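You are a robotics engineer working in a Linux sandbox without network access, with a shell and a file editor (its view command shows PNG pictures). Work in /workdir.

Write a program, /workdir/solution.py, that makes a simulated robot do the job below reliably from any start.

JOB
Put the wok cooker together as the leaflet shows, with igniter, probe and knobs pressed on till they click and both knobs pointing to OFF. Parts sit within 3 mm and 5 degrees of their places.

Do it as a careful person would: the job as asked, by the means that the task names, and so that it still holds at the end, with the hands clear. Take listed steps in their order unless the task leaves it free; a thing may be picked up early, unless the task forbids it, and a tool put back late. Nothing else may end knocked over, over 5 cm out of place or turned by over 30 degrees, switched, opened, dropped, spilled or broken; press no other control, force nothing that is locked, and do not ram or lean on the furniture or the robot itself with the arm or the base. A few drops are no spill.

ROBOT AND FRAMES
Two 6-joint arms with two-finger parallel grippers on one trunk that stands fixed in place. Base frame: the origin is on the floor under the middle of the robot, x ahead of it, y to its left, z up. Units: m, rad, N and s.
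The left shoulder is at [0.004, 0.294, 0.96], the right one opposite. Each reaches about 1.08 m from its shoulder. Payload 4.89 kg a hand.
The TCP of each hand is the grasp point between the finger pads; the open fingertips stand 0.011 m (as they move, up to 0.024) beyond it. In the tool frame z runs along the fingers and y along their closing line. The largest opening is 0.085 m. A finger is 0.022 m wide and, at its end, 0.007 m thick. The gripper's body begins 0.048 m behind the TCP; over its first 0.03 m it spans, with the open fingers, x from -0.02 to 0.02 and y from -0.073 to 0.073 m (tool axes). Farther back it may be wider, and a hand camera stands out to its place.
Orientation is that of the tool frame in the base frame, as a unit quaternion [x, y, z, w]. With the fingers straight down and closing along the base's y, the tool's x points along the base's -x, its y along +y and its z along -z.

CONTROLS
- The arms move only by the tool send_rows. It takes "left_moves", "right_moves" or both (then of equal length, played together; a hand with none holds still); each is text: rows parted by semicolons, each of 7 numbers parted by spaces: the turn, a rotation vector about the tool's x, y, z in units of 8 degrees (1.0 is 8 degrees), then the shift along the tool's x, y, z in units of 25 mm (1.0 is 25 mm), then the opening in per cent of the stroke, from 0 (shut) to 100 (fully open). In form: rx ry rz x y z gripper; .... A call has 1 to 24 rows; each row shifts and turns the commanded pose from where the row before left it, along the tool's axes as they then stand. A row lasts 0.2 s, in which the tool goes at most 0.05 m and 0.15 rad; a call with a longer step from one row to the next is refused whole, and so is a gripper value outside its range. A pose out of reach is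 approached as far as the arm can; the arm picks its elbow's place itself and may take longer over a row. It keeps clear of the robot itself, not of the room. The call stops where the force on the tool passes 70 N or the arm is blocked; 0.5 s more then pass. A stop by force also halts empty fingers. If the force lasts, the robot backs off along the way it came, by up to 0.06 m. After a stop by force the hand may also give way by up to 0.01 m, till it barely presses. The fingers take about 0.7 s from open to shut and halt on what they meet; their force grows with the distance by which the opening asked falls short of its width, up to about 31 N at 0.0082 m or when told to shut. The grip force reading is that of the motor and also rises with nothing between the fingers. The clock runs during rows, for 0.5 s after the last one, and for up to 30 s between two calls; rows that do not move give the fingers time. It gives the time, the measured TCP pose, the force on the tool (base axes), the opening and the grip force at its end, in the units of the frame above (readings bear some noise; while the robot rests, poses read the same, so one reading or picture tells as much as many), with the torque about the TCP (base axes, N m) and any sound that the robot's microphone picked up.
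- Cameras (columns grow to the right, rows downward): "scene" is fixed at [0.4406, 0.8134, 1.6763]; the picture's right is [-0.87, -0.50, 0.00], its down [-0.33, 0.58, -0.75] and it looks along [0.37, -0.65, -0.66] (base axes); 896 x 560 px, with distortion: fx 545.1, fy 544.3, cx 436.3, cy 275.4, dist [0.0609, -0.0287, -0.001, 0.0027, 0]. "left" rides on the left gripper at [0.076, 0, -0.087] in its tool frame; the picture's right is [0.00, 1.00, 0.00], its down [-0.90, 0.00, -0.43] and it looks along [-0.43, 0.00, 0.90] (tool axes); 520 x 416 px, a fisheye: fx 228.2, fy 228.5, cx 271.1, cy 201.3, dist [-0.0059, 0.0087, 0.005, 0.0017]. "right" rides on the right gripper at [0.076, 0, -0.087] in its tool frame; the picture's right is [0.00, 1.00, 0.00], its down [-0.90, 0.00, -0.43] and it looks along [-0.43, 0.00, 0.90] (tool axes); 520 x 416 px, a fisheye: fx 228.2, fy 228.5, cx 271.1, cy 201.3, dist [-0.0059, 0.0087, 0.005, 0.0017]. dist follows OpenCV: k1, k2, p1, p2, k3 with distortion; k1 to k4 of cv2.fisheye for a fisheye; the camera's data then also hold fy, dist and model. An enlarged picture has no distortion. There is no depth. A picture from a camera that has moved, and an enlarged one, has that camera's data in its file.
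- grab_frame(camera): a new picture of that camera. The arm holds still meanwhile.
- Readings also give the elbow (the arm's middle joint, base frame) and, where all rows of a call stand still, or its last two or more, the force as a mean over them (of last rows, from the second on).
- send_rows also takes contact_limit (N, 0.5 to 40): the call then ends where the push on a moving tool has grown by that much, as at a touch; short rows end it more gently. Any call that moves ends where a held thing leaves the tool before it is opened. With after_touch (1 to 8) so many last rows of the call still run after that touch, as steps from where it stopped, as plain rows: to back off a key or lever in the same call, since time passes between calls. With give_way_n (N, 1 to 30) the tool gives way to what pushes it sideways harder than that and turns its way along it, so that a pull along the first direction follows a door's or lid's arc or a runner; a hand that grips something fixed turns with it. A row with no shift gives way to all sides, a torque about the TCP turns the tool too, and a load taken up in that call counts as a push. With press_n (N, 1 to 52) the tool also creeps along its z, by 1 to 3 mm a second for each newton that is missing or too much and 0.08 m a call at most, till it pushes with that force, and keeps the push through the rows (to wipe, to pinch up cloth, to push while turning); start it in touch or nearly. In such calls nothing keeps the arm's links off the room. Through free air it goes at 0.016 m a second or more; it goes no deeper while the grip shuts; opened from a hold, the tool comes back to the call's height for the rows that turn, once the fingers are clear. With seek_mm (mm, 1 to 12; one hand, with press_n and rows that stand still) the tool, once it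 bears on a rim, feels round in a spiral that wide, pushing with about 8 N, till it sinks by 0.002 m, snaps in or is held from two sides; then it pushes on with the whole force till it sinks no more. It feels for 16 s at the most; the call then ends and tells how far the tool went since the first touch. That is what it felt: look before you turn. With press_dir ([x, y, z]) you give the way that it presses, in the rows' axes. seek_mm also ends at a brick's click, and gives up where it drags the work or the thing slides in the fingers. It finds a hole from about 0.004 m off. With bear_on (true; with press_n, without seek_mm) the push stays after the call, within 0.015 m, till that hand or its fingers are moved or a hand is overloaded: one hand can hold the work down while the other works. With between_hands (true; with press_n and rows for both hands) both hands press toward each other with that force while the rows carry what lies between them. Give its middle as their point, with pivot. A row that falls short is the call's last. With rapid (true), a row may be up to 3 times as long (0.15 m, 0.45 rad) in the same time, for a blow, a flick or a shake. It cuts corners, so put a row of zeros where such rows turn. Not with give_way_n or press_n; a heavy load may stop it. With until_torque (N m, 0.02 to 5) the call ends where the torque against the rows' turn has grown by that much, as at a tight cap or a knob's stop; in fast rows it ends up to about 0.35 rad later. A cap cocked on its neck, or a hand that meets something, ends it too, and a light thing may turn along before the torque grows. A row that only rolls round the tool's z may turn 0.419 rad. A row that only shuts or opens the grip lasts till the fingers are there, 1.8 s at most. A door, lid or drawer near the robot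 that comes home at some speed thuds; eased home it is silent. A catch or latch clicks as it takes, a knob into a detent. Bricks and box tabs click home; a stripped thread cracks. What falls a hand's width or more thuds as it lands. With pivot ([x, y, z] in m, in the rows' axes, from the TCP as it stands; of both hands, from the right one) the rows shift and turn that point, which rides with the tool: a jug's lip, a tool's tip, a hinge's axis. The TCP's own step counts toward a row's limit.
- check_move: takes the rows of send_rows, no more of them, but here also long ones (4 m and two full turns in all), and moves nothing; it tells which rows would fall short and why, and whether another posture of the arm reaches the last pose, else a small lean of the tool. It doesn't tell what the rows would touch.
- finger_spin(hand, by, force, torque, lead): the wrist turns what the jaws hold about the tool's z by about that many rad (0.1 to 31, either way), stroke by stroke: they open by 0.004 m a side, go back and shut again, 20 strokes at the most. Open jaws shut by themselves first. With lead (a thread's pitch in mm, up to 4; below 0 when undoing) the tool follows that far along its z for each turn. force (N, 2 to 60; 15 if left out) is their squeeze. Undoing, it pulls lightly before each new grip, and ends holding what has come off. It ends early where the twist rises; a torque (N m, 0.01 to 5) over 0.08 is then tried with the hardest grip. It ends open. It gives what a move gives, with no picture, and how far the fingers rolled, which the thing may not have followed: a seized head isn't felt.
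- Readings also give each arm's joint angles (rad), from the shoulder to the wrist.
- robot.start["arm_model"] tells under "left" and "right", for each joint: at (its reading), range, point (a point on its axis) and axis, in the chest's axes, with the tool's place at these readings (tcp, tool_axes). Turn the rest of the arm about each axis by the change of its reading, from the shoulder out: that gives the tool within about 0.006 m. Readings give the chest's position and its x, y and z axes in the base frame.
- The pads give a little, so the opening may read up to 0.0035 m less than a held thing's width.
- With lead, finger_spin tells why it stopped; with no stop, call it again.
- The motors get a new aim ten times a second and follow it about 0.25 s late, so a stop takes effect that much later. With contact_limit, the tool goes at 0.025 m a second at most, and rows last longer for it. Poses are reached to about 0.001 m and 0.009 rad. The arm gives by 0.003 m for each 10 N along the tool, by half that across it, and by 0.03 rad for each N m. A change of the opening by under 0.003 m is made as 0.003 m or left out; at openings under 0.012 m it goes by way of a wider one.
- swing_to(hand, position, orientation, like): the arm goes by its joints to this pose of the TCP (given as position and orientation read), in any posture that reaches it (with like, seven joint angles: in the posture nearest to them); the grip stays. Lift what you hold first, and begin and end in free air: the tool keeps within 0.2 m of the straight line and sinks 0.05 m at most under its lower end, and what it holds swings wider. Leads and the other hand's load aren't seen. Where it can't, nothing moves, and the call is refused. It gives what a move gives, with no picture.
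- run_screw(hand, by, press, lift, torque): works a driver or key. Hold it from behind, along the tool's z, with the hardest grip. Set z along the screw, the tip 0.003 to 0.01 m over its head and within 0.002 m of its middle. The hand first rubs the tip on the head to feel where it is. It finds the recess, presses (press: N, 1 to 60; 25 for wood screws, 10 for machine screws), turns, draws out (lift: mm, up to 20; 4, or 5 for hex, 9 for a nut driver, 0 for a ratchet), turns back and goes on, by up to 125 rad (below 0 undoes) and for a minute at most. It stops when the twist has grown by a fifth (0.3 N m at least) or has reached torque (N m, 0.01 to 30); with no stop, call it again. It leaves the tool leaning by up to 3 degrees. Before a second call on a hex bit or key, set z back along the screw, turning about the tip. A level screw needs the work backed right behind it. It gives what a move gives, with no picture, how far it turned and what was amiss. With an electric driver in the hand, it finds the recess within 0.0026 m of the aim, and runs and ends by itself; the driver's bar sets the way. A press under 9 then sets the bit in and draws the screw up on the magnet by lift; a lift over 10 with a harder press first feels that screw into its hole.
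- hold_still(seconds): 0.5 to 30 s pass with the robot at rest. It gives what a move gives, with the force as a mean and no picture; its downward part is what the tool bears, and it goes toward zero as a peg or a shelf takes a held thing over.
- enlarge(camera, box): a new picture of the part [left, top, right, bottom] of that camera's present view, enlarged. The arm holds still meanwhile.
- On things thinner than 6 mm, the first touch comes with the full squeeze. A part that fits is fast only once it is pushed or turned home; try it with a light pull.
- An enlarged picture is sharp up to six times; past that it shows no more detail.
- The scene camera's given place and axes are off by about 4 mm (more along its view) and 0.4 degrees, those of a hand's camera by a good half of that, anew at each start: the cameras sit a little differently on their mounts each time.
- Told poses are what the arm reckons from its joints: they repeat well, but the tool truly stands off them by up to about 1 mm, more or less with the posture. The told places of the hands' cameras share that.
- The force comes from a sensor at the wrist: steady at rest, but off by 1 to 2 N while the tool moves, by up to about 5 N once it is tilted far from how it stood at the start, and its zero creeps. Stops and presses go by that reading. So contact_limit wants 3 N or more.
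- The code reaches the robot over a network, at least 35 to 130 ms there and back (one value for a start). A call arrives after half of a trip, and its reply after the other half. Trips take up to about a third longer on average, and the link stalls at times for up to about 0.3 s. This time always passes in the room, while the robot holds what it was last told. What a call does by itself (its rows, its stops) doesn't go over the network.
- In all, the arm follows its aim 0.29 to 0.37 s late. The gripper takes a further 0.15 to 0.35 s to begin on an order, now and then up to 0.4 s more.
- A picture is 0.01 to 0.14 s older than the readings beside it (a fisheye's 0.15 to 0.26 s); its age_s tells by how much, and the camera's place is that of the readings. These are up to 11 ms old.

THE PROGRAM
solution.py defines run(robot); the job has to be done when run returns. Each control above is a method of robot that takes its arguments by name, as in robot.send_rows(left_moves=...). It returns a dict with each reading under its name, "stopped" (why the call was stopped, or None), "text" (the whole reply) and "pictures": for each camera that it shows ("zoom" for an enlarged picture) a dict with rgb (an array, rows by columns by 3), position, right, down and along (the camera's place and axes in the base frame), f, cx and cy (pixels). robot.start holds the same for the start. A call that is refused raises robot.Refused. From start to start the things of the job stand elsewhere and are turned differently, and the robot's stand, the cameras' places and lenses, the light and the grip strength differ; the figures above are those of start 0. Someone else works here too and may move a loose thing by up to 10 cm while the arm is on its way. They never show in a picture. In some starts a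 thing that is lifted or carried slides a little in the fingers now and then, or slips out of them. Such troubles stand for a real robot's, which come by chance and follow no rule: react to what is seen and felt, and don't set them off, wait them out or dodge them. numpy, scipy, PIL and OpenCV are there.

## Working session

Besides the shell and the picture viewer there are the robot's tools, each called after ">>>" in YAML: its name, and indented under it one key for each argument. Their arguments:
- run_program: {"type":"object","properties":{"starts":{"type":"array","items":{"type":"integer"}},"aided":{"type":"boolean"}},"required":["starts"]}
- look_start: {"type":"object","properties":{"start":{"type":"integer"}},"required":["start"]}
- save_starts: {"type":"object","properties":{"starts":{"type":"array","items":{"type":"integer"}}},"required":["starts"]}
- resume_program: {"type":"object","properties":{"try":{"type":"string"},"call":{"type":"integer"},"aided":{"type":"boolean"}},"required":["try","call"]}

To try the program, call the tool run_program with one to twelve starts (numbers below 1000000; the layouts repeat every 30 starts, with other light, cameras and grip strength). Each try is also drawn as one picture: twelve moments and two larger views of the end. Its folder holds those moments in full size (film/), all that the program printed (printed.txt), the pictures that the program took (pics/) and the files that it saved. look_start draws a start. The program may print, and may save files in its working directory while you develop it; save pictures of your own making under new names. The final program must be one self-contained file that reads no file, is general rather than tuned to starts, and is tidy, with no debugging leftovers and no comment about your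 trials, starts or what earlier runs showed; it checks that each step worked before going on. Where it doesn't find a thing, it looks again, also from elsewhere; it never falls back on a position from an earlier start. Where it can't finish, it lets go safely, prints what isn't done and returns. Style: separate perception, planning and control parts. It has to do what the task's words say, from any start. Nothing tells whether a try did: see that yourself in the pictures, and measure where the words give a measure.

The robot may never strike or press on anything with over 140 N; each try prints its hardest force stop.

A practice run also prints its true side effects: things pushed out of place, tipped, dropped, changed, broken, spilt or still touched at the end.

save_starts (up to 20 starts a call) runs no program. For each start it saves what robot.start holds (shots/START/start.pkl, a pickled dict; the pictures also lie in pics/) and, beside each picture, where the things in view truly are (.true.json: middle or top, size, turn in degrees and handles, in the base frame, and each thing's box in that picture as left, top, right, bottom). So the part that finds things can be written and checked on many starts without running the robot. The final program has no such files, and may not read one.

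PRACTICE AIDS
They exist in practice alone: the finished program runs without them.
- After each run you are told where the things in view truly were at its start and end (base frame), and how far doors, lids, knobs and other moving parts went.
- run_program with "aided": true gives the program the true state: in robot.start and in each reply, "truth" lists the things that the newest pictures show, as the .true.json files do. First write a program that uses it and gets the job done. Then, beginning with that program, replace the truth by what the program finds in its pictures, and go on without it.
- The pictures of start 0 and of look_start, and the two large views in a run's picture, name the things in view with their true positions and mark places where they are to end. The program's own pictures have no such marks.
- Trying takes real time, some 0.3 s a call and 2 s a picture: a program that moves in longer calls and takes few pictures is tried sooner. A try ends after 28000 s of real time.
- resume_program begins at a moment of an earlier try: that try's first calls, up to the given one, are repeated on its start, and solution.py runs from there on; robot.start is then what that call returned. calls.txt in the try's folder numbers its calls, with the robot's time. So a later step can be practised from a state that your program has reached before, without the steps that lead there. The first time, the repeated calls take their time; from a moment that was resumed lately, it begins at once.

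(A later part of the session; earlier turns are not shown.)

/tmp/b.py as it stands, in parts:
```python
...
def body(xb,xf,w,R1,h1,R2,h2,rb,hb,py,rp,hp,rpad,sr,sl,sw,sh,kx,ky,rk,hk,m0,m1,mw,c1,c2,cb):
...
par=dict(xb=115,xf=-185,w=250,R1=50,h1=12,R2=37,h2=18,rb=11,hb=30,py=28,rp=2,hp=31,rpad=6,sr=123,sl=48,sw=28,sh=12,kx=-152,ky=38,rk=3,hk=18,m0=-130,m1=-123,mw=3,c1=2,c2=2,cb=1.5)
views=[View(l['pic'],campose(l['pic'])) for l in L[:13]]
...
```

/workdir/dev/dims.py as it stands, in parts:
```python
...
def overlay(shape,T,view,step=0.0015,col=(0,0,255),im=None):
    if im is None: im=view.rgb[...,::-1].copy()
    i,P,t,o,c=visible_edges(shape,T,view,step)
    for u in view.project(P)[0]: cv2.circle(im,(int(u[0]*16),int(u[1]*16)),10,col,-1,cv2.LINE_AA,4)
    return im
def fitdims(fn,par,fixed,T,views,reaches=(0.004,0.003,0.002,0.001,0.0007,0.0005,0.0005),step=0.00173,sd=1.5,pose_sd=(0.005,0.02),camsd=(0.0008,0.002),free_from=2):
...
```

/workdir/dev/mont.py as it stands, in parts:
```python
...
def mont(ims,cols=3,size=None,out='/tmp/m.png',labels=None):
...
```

View /tmp/m.png

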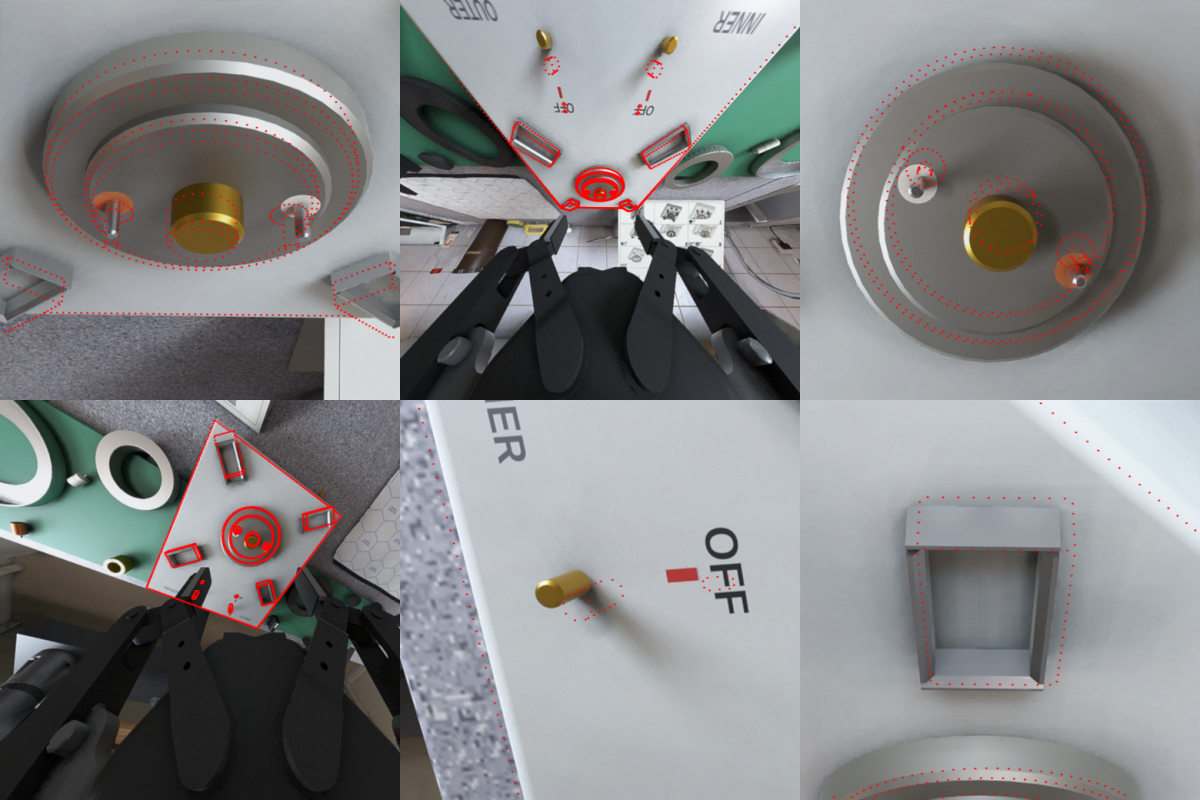

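```bash
cd /workdir && ls && wc -l src/*.py dev/*.py && cat src/00_head.py src/10_geometry.py
```

```text
dev
pics
runs
shots
solution.py
src
start0
   19 src/00_head.py
  299 src/10_geometry.py
  174 src/30_edges.py
   68 dev/base0.py
   38 dev/dims.py
   15 dev/mont.py
  613 total
"""Assemble the wok cooker as its leaflet shows.

Sections: geometry, models, perception, planning, control, and the job itself.
Poses are 4 x 4 matrices in the base frame; lengths are in metres unless a name says mm.
"""
import itertools
from dataclasses import dataclass, field
from functools import cached_property

import cv2
import numpy as np
from scipy import ndimage
from scipy.spatial.transform import Rotation

MM = 0.001
DEG = np.pi / 180
EX, EY, UP = np.eye(3)


# ======================================================================================
# Geometry
# ======================================================================================

def unit(v):
    v = np.asarray(v, float)
    return v / np.maximum(np.linalg.norm(v, axis=-1, keepdims=True), 1e-12)


def pose(rotation=None, position=(0, 0, 0)):
    T = np.eye(4)
    if rotation is not None:
        T[:3, :3] = rotation
    T[:3, 3] = position
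    return T


def turn(vector):
    """Rotation matrix (or matrices) of a rotation vector."""
    return Rotation.from_rotvec(vector).as_matrix()


def turn_vector(rotation):
    return Rotation.from_matrix(rotation).as_rotvec()


def turn_onto(a, b):
    """The shortest rotation that takes direction a to direction b."""
    axis = np.cross(a, b)
    if np.linalg.norm(axis) < 1e-9:
        axis = np.cross(a, EX if abs(a[0]) < 0.9 else EY) * 1e-12
    return turn(unit(axis * 1e6) * np.arctan2(np.linalg.norm(axis), np.dot(a, b)))


def inverse(T):
    return np.linalg.inv(T)


def apply(T, points):
    """Points carried by a pose; a stack of poses gives a stack of point sets."""
    if T.ndim == 2:
        return np.asarray(points) @ T[:3, :3].T + T[:3, 3]
    return points @ T[:, :3, :3].transpose(0, 2, 1) + T[:, None, :3, 3]


def shifted(T, offset):
    T = T.copy()
    T[..., :3, 3] += offset
    return T


def turned_about(T, rotation, point):
    return pose(rotation, point - rotation @ point) @ T


def angle_between(a, b):
    return np.arccos(np.clip(np.sum(unit(a) * unit(b), axis=-1), -1, 1))


def lattice(*axes):
    return np.stack(np.meshgrid(*axes, indexing="ij"), -1)


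def spaced(low, high, step):
    return np.linspace(low, high, int(np.ceil((high - low) / step - 1e-6)) + 1)


class Solid:
    """A solid made from a counter-clockwise outline (given in mm) and placed by a frame."""

    CELL, MARGIN = 0.25 * MM, 12 * MM

    def __init__(self, outline, frame=None, drawn=None):
        self.outline = np.array(outline, float) * MM
        self.frame = np.eye(4) if frame is None else frame
        self.drawn = range(len(outline)) if drawn is None else drawn  # corners that show as edges
        self.sides = np.roll(self.outline, -1, 0) - self.outline
        self.normals = unit(self.sides[:, ::-1] * [1, -1])
        before = np.roll(self.sides, 1, 0)
        self.convex = before[:, 0] * self.sides[:, 1] >= before[:, 1] * self.sides[:, 0]

    def open_sides(self):
        return range(len(self.outline))

    @cached_property
    def table(self):
        """Signed distance to the outline on a grid."""
        low, high = self.outline.min(0) - self.MARGIN, self.outline.max(0) + self.MARGIN
        p = lattice(*(np.arange(a, b, self.CELL) for a, b in zip(low, high)))
        distance, inside = np.full(p.shape[:2], np.inf), np.zeros(p.shape[:2], bool)
        for i, (a, side) in enumerate(zip(self.outline, self.sides)):
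            d = p - a
            if i in self.open_sides():
                along = np.clip(d @ side / (side @ side), 0, 1)
                distance = np.minimum(distance, np.linalg.norm(d - along[..., None] * side, axis=-1))
            if side[1]:
                inside ^= ((d[..., 1] < 0) != (d[..., 1] < side[1])) & (d[..., 0] < d[..., 1] * side[0] / side[1])
        return low, np.where(inside, -distance, distance).astype(np.float32)

    def flat_distance(self, u, v):
        low, table = self.table
        u, v = (u - low[0]) / self.CELL, (v - low[1]) / self.CELL
        i, j = np.clip(u, 0, table.shape[0] - 1), np.clip(v, 0, table.shape[1] - 1)
        near = table[(i + 0.5).astype(np.intp), (j + 0.5).astype(np.intp)]
        return near + np.sqrt((u - i) ** 2 + (v - j) ** 2) * (0.9 * self.CELL)

    def local(self, points):
        return (points - self.frame[:3, 3]) @ self.frame[:3, :3]


class Lathe(Solid):
    """The outline (r, z) swept round the z axis."""

    def open_sides(self):
        return [i for i, (a, side) in enumerate(zip(self.outline, self.sides)) if a[0] > 0 or side[0]]

    def distance(self, points):
        p = self.local(points)
        return self.flat_distance(np.sqrt(p[..., 0] ** 2 + p[..., 1] ** 2) + 1e-6, p[..., 2])

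    @staticmethod
    def swept(rz, angle):
        rz = np.broadcast_to(rz, (len(angle), 2))
        return np.stack([rz[:, 0] * np.cos(angle), rz[:, 0] * np.sin(angle), rz[:, 1]], 1)

    def creases(self, step):
        """Edge samples as (point, tangent, normals of the two faces, convex)."""
        for i in self.drawn:
            if self.outline[i, 0] > 0:
                n = int(np.clip(2 * np.pi * self.outline[i, 0] / step, 8, 160))
                a = (np.arange(n) + 0.5) * 2 * np.pi / n
                yield (self.swept(self.outline[i], a), self.swept([1, 0], a + np.pi / 2),
                       self.swept(self.normals[i - 1], a), self.swept(self.normals[i], a), self.convex[i])

    def limbs(self, eye, step):
        """Samples of the lines where the round sides turn away from the eye."""
        e = self.local(eye)
        for i, (a, side, n) in enumerate(zip(self.outline, self.sides, self.normals)):
            length = np.linalg.norm(side)
            if n[0] < 0.3 or length < 2.5 * MM or i not in self.drawn:
                continue
            c = (n[0] * a[0] - n[1] * (e[2] - a[1])) / (n[0] * np.hypot(e[0], e[1]) + 1e-9)
            if abs(c) < 1:
                count = int(length / step) + 1
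                rz = np.tile(a + side * ((np.arange(count) + 0.5) / count)[:, None], (2, 1))
                angle = np.arctan2(e[1], e[0]) + np.repeat([-1, 1], count) * np.arccos(c)
                yield self.swept(rz, angle), self.swept(side / length, angle), self.swept(n, angle)

    def skin(self, step):
        for i in self.open_sides():
            a, side = self.outline[i], self.sides[i]
            for t in spaced(0, 1, step / np.linalg.norm(side))[:-1]:
                rz = a + t * side
                angle = spaced(0, 2 * np.pi, step / max(rz[0], 1e-4))[:-1]
                yield self.swept(rz, angle)


class Prism(Solid):
    """The outline (x, z) drawn out along y to a thickness (in mm)."""

    def __init__(self, outline, thickness, frame=None, drawn=None):
        super().__init__(outline, frame, drawn)
        self.half = thickness * MM / 2

    def distance(self, points):
        p = self.local(points)
        a, b = self.flat_distance(p[..., 0], p[..., 2]), np.abs(p[..., 1]) - self.half
        return np.minimum(np.maximum(a, b), 0) + np.sqrt(np.maximum(a, 0) ** 2 + np.maximum(b, 0) ** 2)

    @staticmethod
    def lifted(xz, y, count):
        xz = np.broadcast_to(xz, (count, 2))
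        return np.stack([xz[:, 0], np.broadcast_to(y, count), xz[:, 1]], 1)

    def creases(self, step):
        for i in self.drawn:
            a, side = self.outline[i], self.sides[i]
            n = int(2 * self.half / step) + 1
            t = (np.arange(n) + 0.5) / n
            yield (self.lifted(a, (2 * t - 1) * self.half, n), np.tile(EY, (n, 1)),
                   self.lifted(self.normals[i - 1], 0, n), self.lifted(self.normals[i], 0, n), self.convex[i])
            if (i + 1) % len(self.outline) in self.drawn:
                n = int(np.linalg.norm(side) / step) + 1
                t = (np.arange(n) + 0.5) / n
                for sign in (-1, 1):
                    yield (self.lifted(a + t[:, None] * side, sign * self.half, n), self.lifted(unit(side), 0, n),
                           self.lifted(self.normals[i], 0, n), np.tile(sign * EY, (n, 1)), True)

    def limbs(self, eye, step):
        return ()

    def skin(self, step):
        rim = np.vstack([a + side * spaced(0, 1, step / np.linalg.norm(side))[:-1, None]
                         for a, side in zip(self.outline, self.sides)])
        for y in spaced(-self.half, self.half, step):
            yield self.lifted(rim, y, len(rim))
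        face = lattice(*(spaced(a, b, step) for a, b in zip(self.outline.min(0), self.outline.max(0)))).reshape(-1, 2)
        face = face[self.flat_distance(*face.T) < -step / 3]
        for y in (-self.half, self.half):
            yield self.lifted(face, y, len(face))


def block(x0, x1, width, z0, z1, frame=None, drawn=None):
    return Prism([(x0, z0), (x1, z0), (x1, z1), (x0, z1)], width, frame, drawn)


def line_mark(corners, normal=UP, closed=True):
    """A mark on a surface, as straight pieces (from, to, surface normal) between corners given in mm."""
    corners = np.array(corners, float) * MM
    pieces = list(zip(corners, np.roll(corners, -1, 0)))
    return [(a, b, np.array(normal, float)) for a, b in (pieces if closed else pieces[:-1])]


def bar_mark(x0, x1, y, width, z):
    return line_mark([(x0, y - width / 2, z), (x1, y - width / 2, z), (x1, y + width / 2, z), (x0, y + width / 2, z)])


def round_mark(x, y, z, radius):
    return line_mark([(x + radius * np.cos(a), y + radius * np.sin(a), z) for a in np.arange(24) * 15 * DEG])


class Shape:
    """A union of solids with marks on it."""

    def __init__(self, solids, marks=()):
        self.solids, self.marks = solids, list(marks)
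        self._creases, self._skins = {}, {}

    def distance(self, points):
        return np.minimum.reduce([solid.distance(points) for solid in self.solids])

    def skin(self, step):
        """Points spread over the surface."""
        if step not in self._skins:
            points = np.vstack([apply(s.frame, p) for s in self.solids for p in s.skin(step)])
            self._skins[step] = points[self.distance(points) > -0.6 * MM]
        return self._skins[step]

    @cached_property
    def bounds(self):
        points = self.skin(8 * MM)
        return points.min(0), points.max(0)

    @cached_property
    def middle(self):
        return (self.bounds[0] + self.bounds[1]) / 2

    @cached_property
    def radius(self):
        return np.linalg.norm(self.skin(8 * MM) - self.middle, axis=1).max()

    def creases(self, step):
        if step not in self._creases:
            rows = []
            for s in self.solids:
                R = s.frame[:3, :3].T
                rows += [(apply(s.frame, p), t @ R, a @ R, b @ R, np.full(len(p), convex))
                         for p, t, a, b, convex in s.creases(step)]
            for a, b, normal in self.marks:
                n = int(np.linalg.norm(b - a) / step) + 1
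                normals = np.tile(normal, (n, 1))
                rows.append((a + (b - a) * ((np.arange(n) + 0.5) / n)[:, None], np.tile(unit(b - a), (n, 1)),
                             normals, normals, np.full(n, False)))
            self._creases[step] = [np.concatenate(column) for column in zip(*rows)]
        return self._creases[step]

    def edges(self, eye, step):
        """Edge samples for an eye: points, tangents, outward directions, which face it, which are its contour."""
        points, tangents, a, b, convex = self.creases(step)
        sight = unit(eye - points)
        front_a, front_b = np.sum(a * sight, 1) > 0.03, np.sum(b * sight, 1) > 0.03
        rows = [(points, tangents, unit(a + b), np.where(convex, front_a | front_b, front_a & front_b),
                 convex & (front_a != front_b))]
        for s in self.solids:
            R = s.frame[:3, :3].T
            rows += [(apply(s.frame, p), t @ R, n @ R, np.full(len(p), True), np.full(len(p), True))
                     for p, t, n in s.limbs(eye, step)]
        return [np.concatenate(column) for column in zip(*rows)]

    def blocks(self, starts, ends):
        """Which of the straight paths from starts to ends run into the shape."""
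        ends = np.broadcast_to(ends, starts.shape)
        heading, length = unit(ends - starts), np.linalg.norm(ends - starts, axis=1)
        to_middle = self.middle - starts
        nearest = np.sum(to_middle * heading, 1)
        chord = (self.radius + MM) ** 2 - np.sum(to_middle ** 2, 1) + nearest ** 2
        half = np.sqrt(np.maximum(chord, 0))
        t, limit = np.maximum(nearest - half, 0), np.minimum(nearest + half, length)
        hit, live = np.zeros(len(starts), bool), np.flatnonzero((chord > 0) & (t < limit))
        for _ in range(30):
            if not len(live):
                break
            d = self.distance(starts[live] + heading[live] * t[live, None])
            hit[live] = d < 0
            t[live] += np.maximum(d, 1.2 * MM)
            live = live[(d >= 0) & (t[live] < limit[live])]
        return hit
```

```bash
cd /workdir && cat src/30_edges.py dev/dims.py dev/mont.py /tmp/b.py; cat dev/base0.py
```

```text
# ======================================================================================
# Perception: pictures and edge fitting
# ======================================================================================

class View:
    """An undistorted picture with its camera's pose and the things that hide part of it."""

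    def __init__(self, picture, camera, hand=None):
        self.rgb = picture["rgb"]
        self.f, self.centre = picture["f"], np.array([picture["cx"], picture["cy"]], float)
        self.size = np.array(self.rgb.shape[1::-1])
        self.camera = camera
        self.hand = hand  # (tool pose, opening) of the gripper in the picture

    @property
    def eye(self):
        return self.camera[:3, 3]

    @cached_property
    def smooth(self):
        return cv2.GaussianBlur(self.rgb.astype(np.float32), (0, 0), 0.7)

    def project(self, points):
        p = (points - self.eye) @ self.camera[:3, :3]
        depth = np.maximum(p[..., 2], 1e-3)
        return p[..., :2] * (self.f / depth)[..., None] + self.centre, depth

    @cached_property
    def clear(self):
        """1 where the gripper does not stand in the picture."""
        mask = np.ones(self.rgb.shape[:2], np.uint8)
        if self.hand is not None:
            tool, opening = self.hand
            for corners in finger_corners(opening):
                pixels = np.clip(self.project(apply(tool, corners))[0], -4000, 4000)
                cv2.fillConvexPoly(mask, cv2.convexHull(np.int32(pixels.round())), 0)
        mask[[0, -1]], mask[:, [0, -1]] = 0, 0
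        return cv2.erode(mask, np.ones((5, 5), np.uint8))

    def shows(self, pixels):
        index = np.clip(pixels + 0.5, 0, self.size - 1).astype(np.intp)
        return self.clear[index[..., 1], index[..., 0]] > 0

    @staticmethod
    def sample(image, pixels):
        """Bilinear samples of an image at pixels of any leading shape."""
        rows = np.float32(pixels.reshape(len(pixels), -1, 2))
        values = cv2.remap(image, rows, None, cv2.INTER_LINEAR, borderMode=cv2.BORDER_REPLICATE)
        return values.reshape(pixels.shape[:-1] + image.shape[2:])


@dataclass
class Traces:
    """A model's edge samples in one view, each with the likeliest picture edges across it."""
    index: np.ndarray      # which of the model's samples
    points: np.ndarray     # base frame
    normals: np.ndarray    # in the picture, pointing off the model
    gain: np.ndarray       # pixels along the normal per metre of movement of the point
    scale: np.ndarray      # pixels per metre
    contour: np.ndarray
    offsets: np.ndarray    # pixels from the sample to each candidate edge
    strengths: np.ndarray  # 0 to 1


def visible_edges(shape, T, view, step, blockers=()):
    """The model's edge samples that the view shows: index, points, tangents, outward directions, contour flags."""
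    eye = apply(inverse(T), view.eye)
    points, tangents, outward, facing, contour = shape.edges(eye, step)
    index = np.flatnonzero(facing & view.shows(view.project(apply(T, points))[0]))
    starts = points[index] + outward[index] * 0.5 * MM + unit(eye - points[index]) * 0.5 * MM
    index = index[~shape.blocks(starts, eye)]
    for other, place in blockers:
        starts = apply(inverse(place) @ T, points[index] + unit(eye - points[index]) * 2.5 * MM)
        index = index[~other.blocks(starts, apply(inverse(place), view.eye))]
    R = T[:3, :3].T
    return index, apply(T, points[index]), tangents[index] @ R, outward[index] @ R, contour[index]


def trace_edges(shape, T, view, step, reach, blockers=(), colour=None):
    """Look for picture edges within reach (m) across the model's edges; a contour must leave the colour."""
    index, points, tangents, outward, contour = visible_edges(shape, T, view, step, blockers)
    if len(index) < 4:
        return None
    pixels, depth = view.project(points)
    along = unit(view.project(points + tangents * 1e-4)[0] - pixels)
    normals = along[:, ::-1] * [1, -1]
    normals *= np.where(np.sum(normals * (view.project(points + outward * 1e-4)[0] - pixels), 1) < 0, -1, 1)[:, None]
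    scale = view.f / depth
    in_camera = np.column_stack([normals, -np.sum(normals * (pixels - view.centre), 1) / view.f])
    gain = in_camera @ view.camera[:3, :3].T * scale[:, None]

    span = int(np.clip(reach * np.median(scale), 3, 60)) + 3
    across = np.arange(-span, span + 1)
    length = np.linspace(-1, 1, 5) * np.clip(0.4 * step * np.median(scale), 1.5, 4)
    grid = (pixels[:, None, None] + across[:, None, None] * normals[:, None, None]
            + length[:, None] * along[:, None, None])
    profile = view.sample(view.smooth, grid).mean(2)
    slope = np.linalg.norm(profile[:, 2:] - profile[:, :-2], axis=2)
    level = ndimage.uniform_filter1d(profile.mean(2), 5, axis=1)[:, 2:-2]
    before, here, after = slope[:, :-2], slope[:, 1:-1], slope[:, 2:]
    contrast = here / (level + 25)
    strength = np.where((here >= before) & (here > after), contrast ** 2 / (contrast ** 2 + 0.13 ** 2), 0)
    strength *= view.shows(grid[:, 2:-2, 2])
    if colour is not None:
        likeness = view.sample(colour(view), grid).mean(2)
        drop = likeness[:, :-4] - likeness[:, 4:]
        strength *= np.where(contour[:, None], np.clip(0.35 + 2 * drop, 0.1, 1), 0.6)
    place = across[2:-2] + 0.5 * (before - after) / np.minimum(before - 2 * here + after, -1e-6)
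    best = np.argsort(-strength * np.exp(-0.5 * (across[2:-2] / span) ** 2), axis=1)[:, :4]
    return Traces(index, points, normals, gain, scale, contour,
                  np.clip(np.take_along_axis(place, best, 1), -span, span), np.take_along_axis(strength, best, 1))


def solve_traces(jacobian, offsets, strengths, widths, information, prior_offset):
    """Robust least squares for the parameter step that brings the samples onto picture edges."""
    step = np.zeros(jacobian.shape[1])
    for width in widths:
        residual = offsets - (jacobian @ step)[:, None]
        weight = strengths * np.exp(-0.5 * (residual / width[:, None]) ** 2)
        weight /= weight.sum(1, keepdims=True) + 0.15
        weight /= (3 * width[:, None]) ** 2
        normal = (jacobian.T * weight.sum(1)) @ jacobian + information
        step = np.linalg.solve(normal, jacobian.T @ np.sum(weight * offsets, 1) + information @ prior_offset)
    return step


@dataclass
class Fit:
    pose: np.ndarray
    support: float   # share of the visible model edges that lie on picture edges
    contour: float   # the same for its contour alone
    count: int


def fit_pose(shape, T, views, reaches, spread=(0.02, 0.3), prior=None, blockers=(), colour=None, density=90):
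    """Refine a pose so that the shape's edges lie on the pictures' edges.

    reaches are the search widths of the rounds. spread gives the standard deviations (m, rad) of the prior pose,
    each one number or three in the shape's axes. Each view may slide a little, as arm poses are not exact.
    """
    prior = T if prior is None else prior
    step = round(float(np.clip(2 * np.pi * shape.radius / density, 1.2 * MM, 8 * MM)), 4)
    deviations = np.concatenate([np.broadcast_to(s, 3) for s in spread])
    slide_deviation = 0.45 * MM if len(views) > 1 else 1e-7
    information = np.diag(np.concatenate([deviations, np.full(2 * len(views), slide_deviation)]) ** -2.0)
    slides = np.zeros(2 * len(views))
    result = Fit(T, 0.0, 0.0, 0)
    for reach in reaches:
        middle, R = apply(T, shape.middle), T[:3, :3]
        rows = []
        for k, view in enumerate(views):
            traces = trace_edges(shape, T, view, step, reach, blockers, colour)
            if traces is not None:
                jacobian = np.zeros((len(traces.index), len(information)))
                jacobian[:, :3] = traces.gain @ R
                jacobian[:, 3:6] = np.cross(traces.points - middle, traces.gain) @ R
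                jacobian[:, 6 + 2 * k:8 + 2 * k] = traces.normals * traces.scale[:, None]
                rows.append((jacobian, traces.offsets - (jacobian[:, 6:] @ slides)[:, None], traces.strengths,
                             traces.scale, traces.contour))
        if not rows:
            return Fit(T, 0.0, 0.0, 0)
        jacobian, offsets, strengths, scale, contour = (np.concatenate(column) for column in zip(*rows))
        widths = [np.maximum(reach * scale * share, 0.6) for share in (0.6, 0.6, 0.45, 0.35, 0.25, 0.2, 0.15, 0.15)]
        to_prior = np.concatenate([(apply(prior, shape.middle) - middle) @ R,
                                   turn_vector(R.T @ prior[:3, :3]), -slides])
        change = solve_traces(jacobian, offsets, strengths, widths, information, to_prior)
        T = shifted(turned_about(T, turn(R @ change[3:6]), middle), R @ change[:3])
        slides += change[6:]
        miss = (offsets - (jacobian @ change)[:, None]) / np.maximum(0.3 * MM * scale, 0.8)[:, None]
        agreement = np.max(strengths * np.exp(-0.5 * miss ** 2), axis=1)
        result = Fit(T, agreement.mean(), agreement[contour].mean() if contour.any() else 0.0, len(agreement))
    return result


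"""fit model dimensions to close-ups"""
import sys,pickle; sys.path.insert(0,'/workdir/dev')
from mont import mont
for f in ('00_head','10_geometry','30_edges'): exec(open(f'/workdir/src/{f}.py').read())
def campose(p):
    R=np.stack([p['right'],p['down'],p['along']],1); u,_,v=np.linalg.svd(R); return pose(u@v,p['position'])
def overlay(shape,T,view,step=0.0015,col=(0,0,255),im=None):
    if im is None: im=view.rgb[...,::-1].copy()
    i,P,t,o,c=visible_edges(shape,T,view,step)
    for u in view.project(P)[0]: cv2.circle(im,(int(u[0]*16),int(u[1]*16)),10,col,-1,cv2.LINE_AA,4)
    return im
def fitdims(fn,par,fixed,T,views,reaches=(0.004,0.003,0.002,0.001,0.0007,0.0005,0.0005),step=0.00173,sd=1.5,pose_sd=(0.005,0.02),camsd=(0.0008,0.002),free_from=2):
    names=[k for k in par if k not in fixed]; par=dict(par); p0=np.array([par[k] for k in names],float); n=len(names)
    cams=np.zeros((len(views),6))
    for it,reach in enumerate(reaches):
        shape=fn(**par); sh2=[fn(**{**par,k:par[k]+1e-4}) for k in names]
        rows=[]
        for k,v in enumerate(views):
            tr=trace_edges(shape,T,v,step,reach)
            if tr is None: continue
            J=np.zeros((len(tr.index),6+n+6*len(views)))
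            J[:,:3]=tr.gain; J[:,3:6]=np.cross(tr.points-T[:3,3],tr.gain)
            eye=apply(inverse(T),v.eye); P0=shape.edges(eye,step)[0]
            for j,s in enumerate(sh2):
                P=s.edges(eye,step)[0]
                if P.shape==P0.shape: J[:,6+j]=np.sum(((P-P0)[tr.index]@T[:3,:3].T)*tr.gain,1)/1e-4
            J[:,6+n+6*k:9+n+6*k]=-tr.gain; J[:,9+n+6*k:12+n+6*k]=-np.cross(tr.points-v.eye,tr.gain)
            rows.append((J,tr.offsets,tr.strengths,tr.scale))
        J,o,s,sc=(np.concatenate(c) for c in zip(*rows))
        sds=np.concatenate([np.broadcast_to(pose_sd[0],3),np.broadcast_to(pose_sd[1],3),np.full(n,sd if it>=free_from else 0.01),np.tile(np.repeat(camsd,3),len(views))])
        pri=np.concatenate([np.zeros(6),p0-[par[k] for k in names],-cams.ravel()])
        d=solve_traces(J,o,s,[np.maximum(reach*sc*a,0.6) for a in (.6,.6,.45,.35,.25,.2,.15,.15)],np.diag(sds**-2.),pri)
        T=shifted(turned_about(T,turn(d[3:6]),T[:3,3]),d[:3])
        for j,k in enumerate(names): par[k]+=d[6+j]
        dc=d[6+n:].reshape(-1,6); cams+=dc
        for v,c in zip(views,dc): v.camera=shifted(turned_about(v.camera,turn(c[3:]),v.eye.copy()),c[:3])
    return par,T,cams
def finger_corners(o): return []
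import cv2,numpy as np,sys
def mont(ims,cols=3,size=None,out='/tmp/m.png',labels=None):
    ims=[cv2.imread(i) if isinstance(i,str) else i for i in ims]
    if size: ims=[cv2.resize(i,None,fx=size/max(i.shape[:2]),fy=size/max(i.shape[:2]),interpolation=cv2.INTER_AREA) for i in ims]
    h=max(i.shape[0] for i in ims); w=max(i.shape[1] for i in ims)
    rows=(len(ims)+cols-1)//cols
    M=np.zeros((rows*h,cols*w,3),np.uint8)
    for k,i in enumerate(ims):
        y,x=k//cols*h,k%cols*w
        M[y:y+i.shape[0],x:x+i.shape[1]]=i
        if labels: cv2.putText(M,str(labels[k]),(x+3,y+16),0,0.55,(0,0,255),2)
    cv2.imwrite(out,M)
if __name__=='__main__':
    fs=sys.argv[3:]
    mont(fs,int(sys.argv[1]),int(sys.argv[2]) or None,labels=[f.split('/')[-1][:-4] for f in fs])
exec(open('/workdir/dev/dims.py').read())
L=pickle.load(open('/workdir/runs/005_start0/log.pkl','rb'))
def at(x,y,yaw=0): return pose(turn([0,0,yaw*DEG]),[x*MM,y*MM,0])
def body(xb,xf,w,R1,h1,R2,h2,rb,hb,py,rp,hp,rpad,sr,sl,sw,sh,kx,ky,rk,hk,m0,m1,mw,c1,c2,cb):
    S=[block(xf,xb,w,-45,0,drawn=[2,3]),
       Lathe([(0,0),(R1,0),(R1,h1-c1),(R1-c1,h1),(R2,h1),(R2,h2-c2),(R2-c2,h2),(rb,h2),(rb,hb-cb),(rb-cb,hb),(0,hb)])]
    M=[]
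    for s in (-1,1):
        S.append(Lathe([(0,h2),(rp,h2),(rp,hp-.7),(rp-.7,hp),(0,hp)],at(0,s*py),drawn=[1,2]))
        S.append(Lathe([(0,0),(rk,0),(rk,hk-.9),(rk-.9,hk),(0,hk)],at(kx,s*ky),drawn=[1,2]))
        M+=round_mark(0,s*py,h2,rpad)+bar_mark(m0,m1,s*ky,mw,0.2)
    for a in (45,135,225,315): S.append(block(sr-sl/2,sr+sl/2,sw,0,sh,at(0,0,a)))
    return Shape(S,M)
par=dict(xb=115,xf=-185,w=250,R1=50,h1=12,R2=37,h2=18,rb=11,hb=30,py=28,rp=2,hp=31,rpad=6,sr=123,sl=48,sw=28,sh=12,kx=-152,ky=38,rk=3,hk=18,m0=-130,m1=-123,mw=3,c1=2,c2=2,cb=1.5)
views=[View(l['pic'],campose(l['pic'])) for l in L[:13]]
T=pose(turn([0,0,-0.9*DEG]),[0.868,0.038,0.96])
if __name__=='__main__':
    sh=body(**par)
    mont([overlay(sh,T,views[i],0.003) for i in (0,1,4,5,6,9)],3,400)
import numpy as np, cv2, pickle, time
from scipy.spatial.transform import Rotation as Rot
def unit(v):
    v=np.asarray(v,float); return v/np.linalg.norm(v)
def pose(R=np.eye(3),p=(0,0,0)):
    T=np.eye(4); T[:3,:3]=R; T[:3,3]=p; return T
def rv(v): return Rot.from_rotvec(v).as_matrix()
DOWN=np.diag([-1.,1,-1])
CAM=np.array([0.076,0,-0.087])
class Arm:
    def __init__(s,robot,side):
        s.r=robot; s.side=side; s.take(robot.start); s.grip=100
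    def take(s,r):
        s.last=r
        if s.side+'_position' in r:
            s.T=pose(Rot.from_quat(r[s.side+'_orientation']).as_matrix(),r[s.side+'_position'])
    def rows(s,path,grip=None,**kw):
        if grip is not None: s.grip=grip
        T=s.T; rows=[]
        for G in path:
            D=np.linalg.inv(T)@G
            w=Rot.from_matrix(D[:3,:3]).as_rotvec()
            n=int(max(1,np.ceil(np.linalg.norm(w)/0.14),np.ceil(np.linalg.norm(D[:3,3])/kw.get('step',0.045))))
            P=np.eye(4)
            for i in range(1,n+1):
                Q=pose(rv(w*i/n),D[:3,3]*i/n); d=np.linalg.inv(P)@Q; P=Q
                rows.append(' '.join('%.4f'%x for x in [*Rot.from_matrix(d[:3,:3]).as_rotvec()/np.radians(8),*d[:3,3]/0.025,s.grip]))
            T=G
        kw.pop('step',None)
        return rows,kw
    def go(s,*path,grip=None,**kw):
        rows,kw=s.rows(path,grip,**kw)
        for i in range(0,len(rows),24):
            r=s.r.send_rows(**{s.side+'_moves':';'.join(rows[i:i+24])},**kw); s.take(r)
            if r['stopped']: print('STOPPED',r['stopped']); break
        return r
    def look_pose(s,target,dist,R,off=0):
        a=np.radians(25.4-off); d=R@np.array([-np.sin(a),0,np.cos(a)])
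        return pose(R,np.array(target)-dist*d-R@CAM)
    def zoom(s,box):
        r=s.r.enlarge(camera=s.side,box=[int(b) for b in box]); return r['pictures']['zoom']
def ik(side,T):
    s=1 if side=='left' else -1
    B=np.array([0.06,0.42*s,0.96]); z=T[:3,2]; W=T[:3,3]-0.242*z-B
    rho=np.hypot(W[0],W[1]); psi=np.arctan2(W[1],W[0])+s*np.arcsin(0.134/rho)
    u=np.array([np.cos(psi),np.sin(psi),0]); n=np.array([-u[1],u[0],0])
    dl=np.arcsin(s*z@n); phi=np.arctan2(-z@u,-z[2])
    e=np.cos(phi)*u-np.sin(phi)*np.array([0,0,1.])
    r=W@u-0.1*np.cos(phi); h=W[2]+0.1*np.sin(phi)
    c=(r*r+h*h-0.425**2-0.392**2)/(2*0.425*0.392)
    if abs(c)>1: return None
    q3=np.arccos(c); q1=np.arctan2(r,h)-np.arctan2(0.392*np.sin(q3),0.425+0.392*c)
    x=T[:3,0]; q6=-s*np.arctan2(np.cross(-e,x)@z,-e@x)
    return np.array([-s*psi,q1,0,q3,q1+q3-phi,np.pi/2+dl,q6])
def ori(az,tilt,roll=0):
    return rv([0,0,np.radians(az)])@rv([0,-np.radians(tilt),0])@DOWN@rv([0,0,np.radians(roll)])
def proj(p,X):
    d=np.asarray(X)-p['position']; z=d@p['along']
    return np.stack([p['f']*(d@p['right'])/z+p['cx'],p['f']*(d@p['down'])/z+p['cy']],-1)
def fish(T,X):
    d=(np.asarray(X)-T[:3,3])@T[:3,:3]-CAM
    a=np.radians(25.4)
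    x=d@[0,1,0]; y=d@[-np.cos(a),0,-np.sin(a)]; z=d@[-np.sin(a),0,np.cos(a)]
    r=np.hypot(x,y)+1e-9; th=np.arctan2(r,z)
    return np.array([271.1+228.2*th*x/r,201.3+228.5*th*y/r]),np.linalg.norm(d)
def zoom_at(A,X,rad):
    c,d=fish(A.T,X); h=228*rad/d
    return A.zoom([max(0,c[0]-h),max(0,c[1]-h),min(520,c[0]+h),min(416,c[1]+h)])
```

```bash
cd /workdir && cp /tmp/b.py dev/fit_body.py && cat > /tmp/b2.py <<'E'
import time
src=open('/workdir/dev/fit_body.py').read().split("if __name__")[0]
exec(src)
par.update(py=30,kx=-158,ky=40,m0=-136,m1=-129)
t=time.time()
par2,T2,cams=fitdims(body,par,['c1','c2','cb'],T,views,reaches=(0.005,0.004,0.003,0.002,0.002,0.001,0.001,0.0007,0.0005,0.0005),pose_sd=([0.005,0.005,0.002],0.02),camsd=(0.001,0.003))
print(time.time()-t)
print({k:round(v,1) for k,v in par2.items()}); print(T2.round(4)); print((cams*1000).round(1))
sh=body(**par2)
mont([overlay(sh,T2,views[i],0.003) for i in (0,1,4,5,6,9)],3,460)
pickle.dump((par2,T2,[v.camera for v in views]),open('/tmp/bodyfit.pkl','wb'))
E
python3 /tmp/b2.py
```

```text
5.976457118988037
{'xb': np.float64(120.7), 'xf': np.float64(-179.5), 'w': np.float64(248.8), 'R1': np.float64(50.8), 'h1': np.float64(12.2), 'R2': np.float64(38.1), 'h2': np.float64(17.3), 'rb': np.float64(11.2), 'hb': np.float64(29.5), 'py': np.float64(29.0), 'rp': np.float64(2.2), 'hp': np.float64(30.8), 'rpad': np.float64(6.1), 'sr': np.float64(118.5), 'sl': np.float64(52.3), 'sw': np.float64(27.6), 'sh': np.float64(9.1), 'kx': np.float64(-155.1), 'ky': np.float64(40.9), 'rk': np.float64(3.0), 'hk': np.float64(14.3), 'm0': np.float64(-134.2), 'm1': np.float64(-127.0), 'mw': np.float64(3.1), 'c1': 2, 'c2': 2, 'cb': 1.5}
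[[ 9.998e-01  2.140e-02 -7.000e-04  8.627e-01]
 [-2.140e-02  9.998e-01 -1.900e-03  3.810e-02]
 [ 7.000e-04  1.900e-03  1.000e+00  9.618e-01]
 [ 0.000e+00  0.000e+00  0.000e+00  1.000e+00]]
[[ 1.2 -1.7 -0.2  0.2 -2.2  0.5]
 [ 0.8 -1.   0.6 -0.7 -1.7 -0.9]
 [ 0.2 -0.9  0.4 -0.5  1.1 -0.3]
 [ 0.7  0.2  1.3 -0.1  0.8 -1.7]
 [ 0.2  0.8  0.1  2.3  0.  -0.1]
 [ 0.   0.9 -0.9 -2.2  2.  -0.7]
 [-0.9  0.7  0.6  1.5  2.4 -0.2]
 [ 2.6 -0.5 -0.7  0.2  1.7 -0.6]
 [-1.3 -0.4 -0.2  0.4 -0.6 -0. ]
 [-1.4  0.9 -1.  -2.7 -3.1 -1.3]
 [-2.3  0.1 -0.1 -0.3  0.8 -2.6]
 [ 0.9  1.1  0.1  1.9 -0.2  0.5]
 [-0.6 -0.2  0.   2.1  0.6  0.7]]
```

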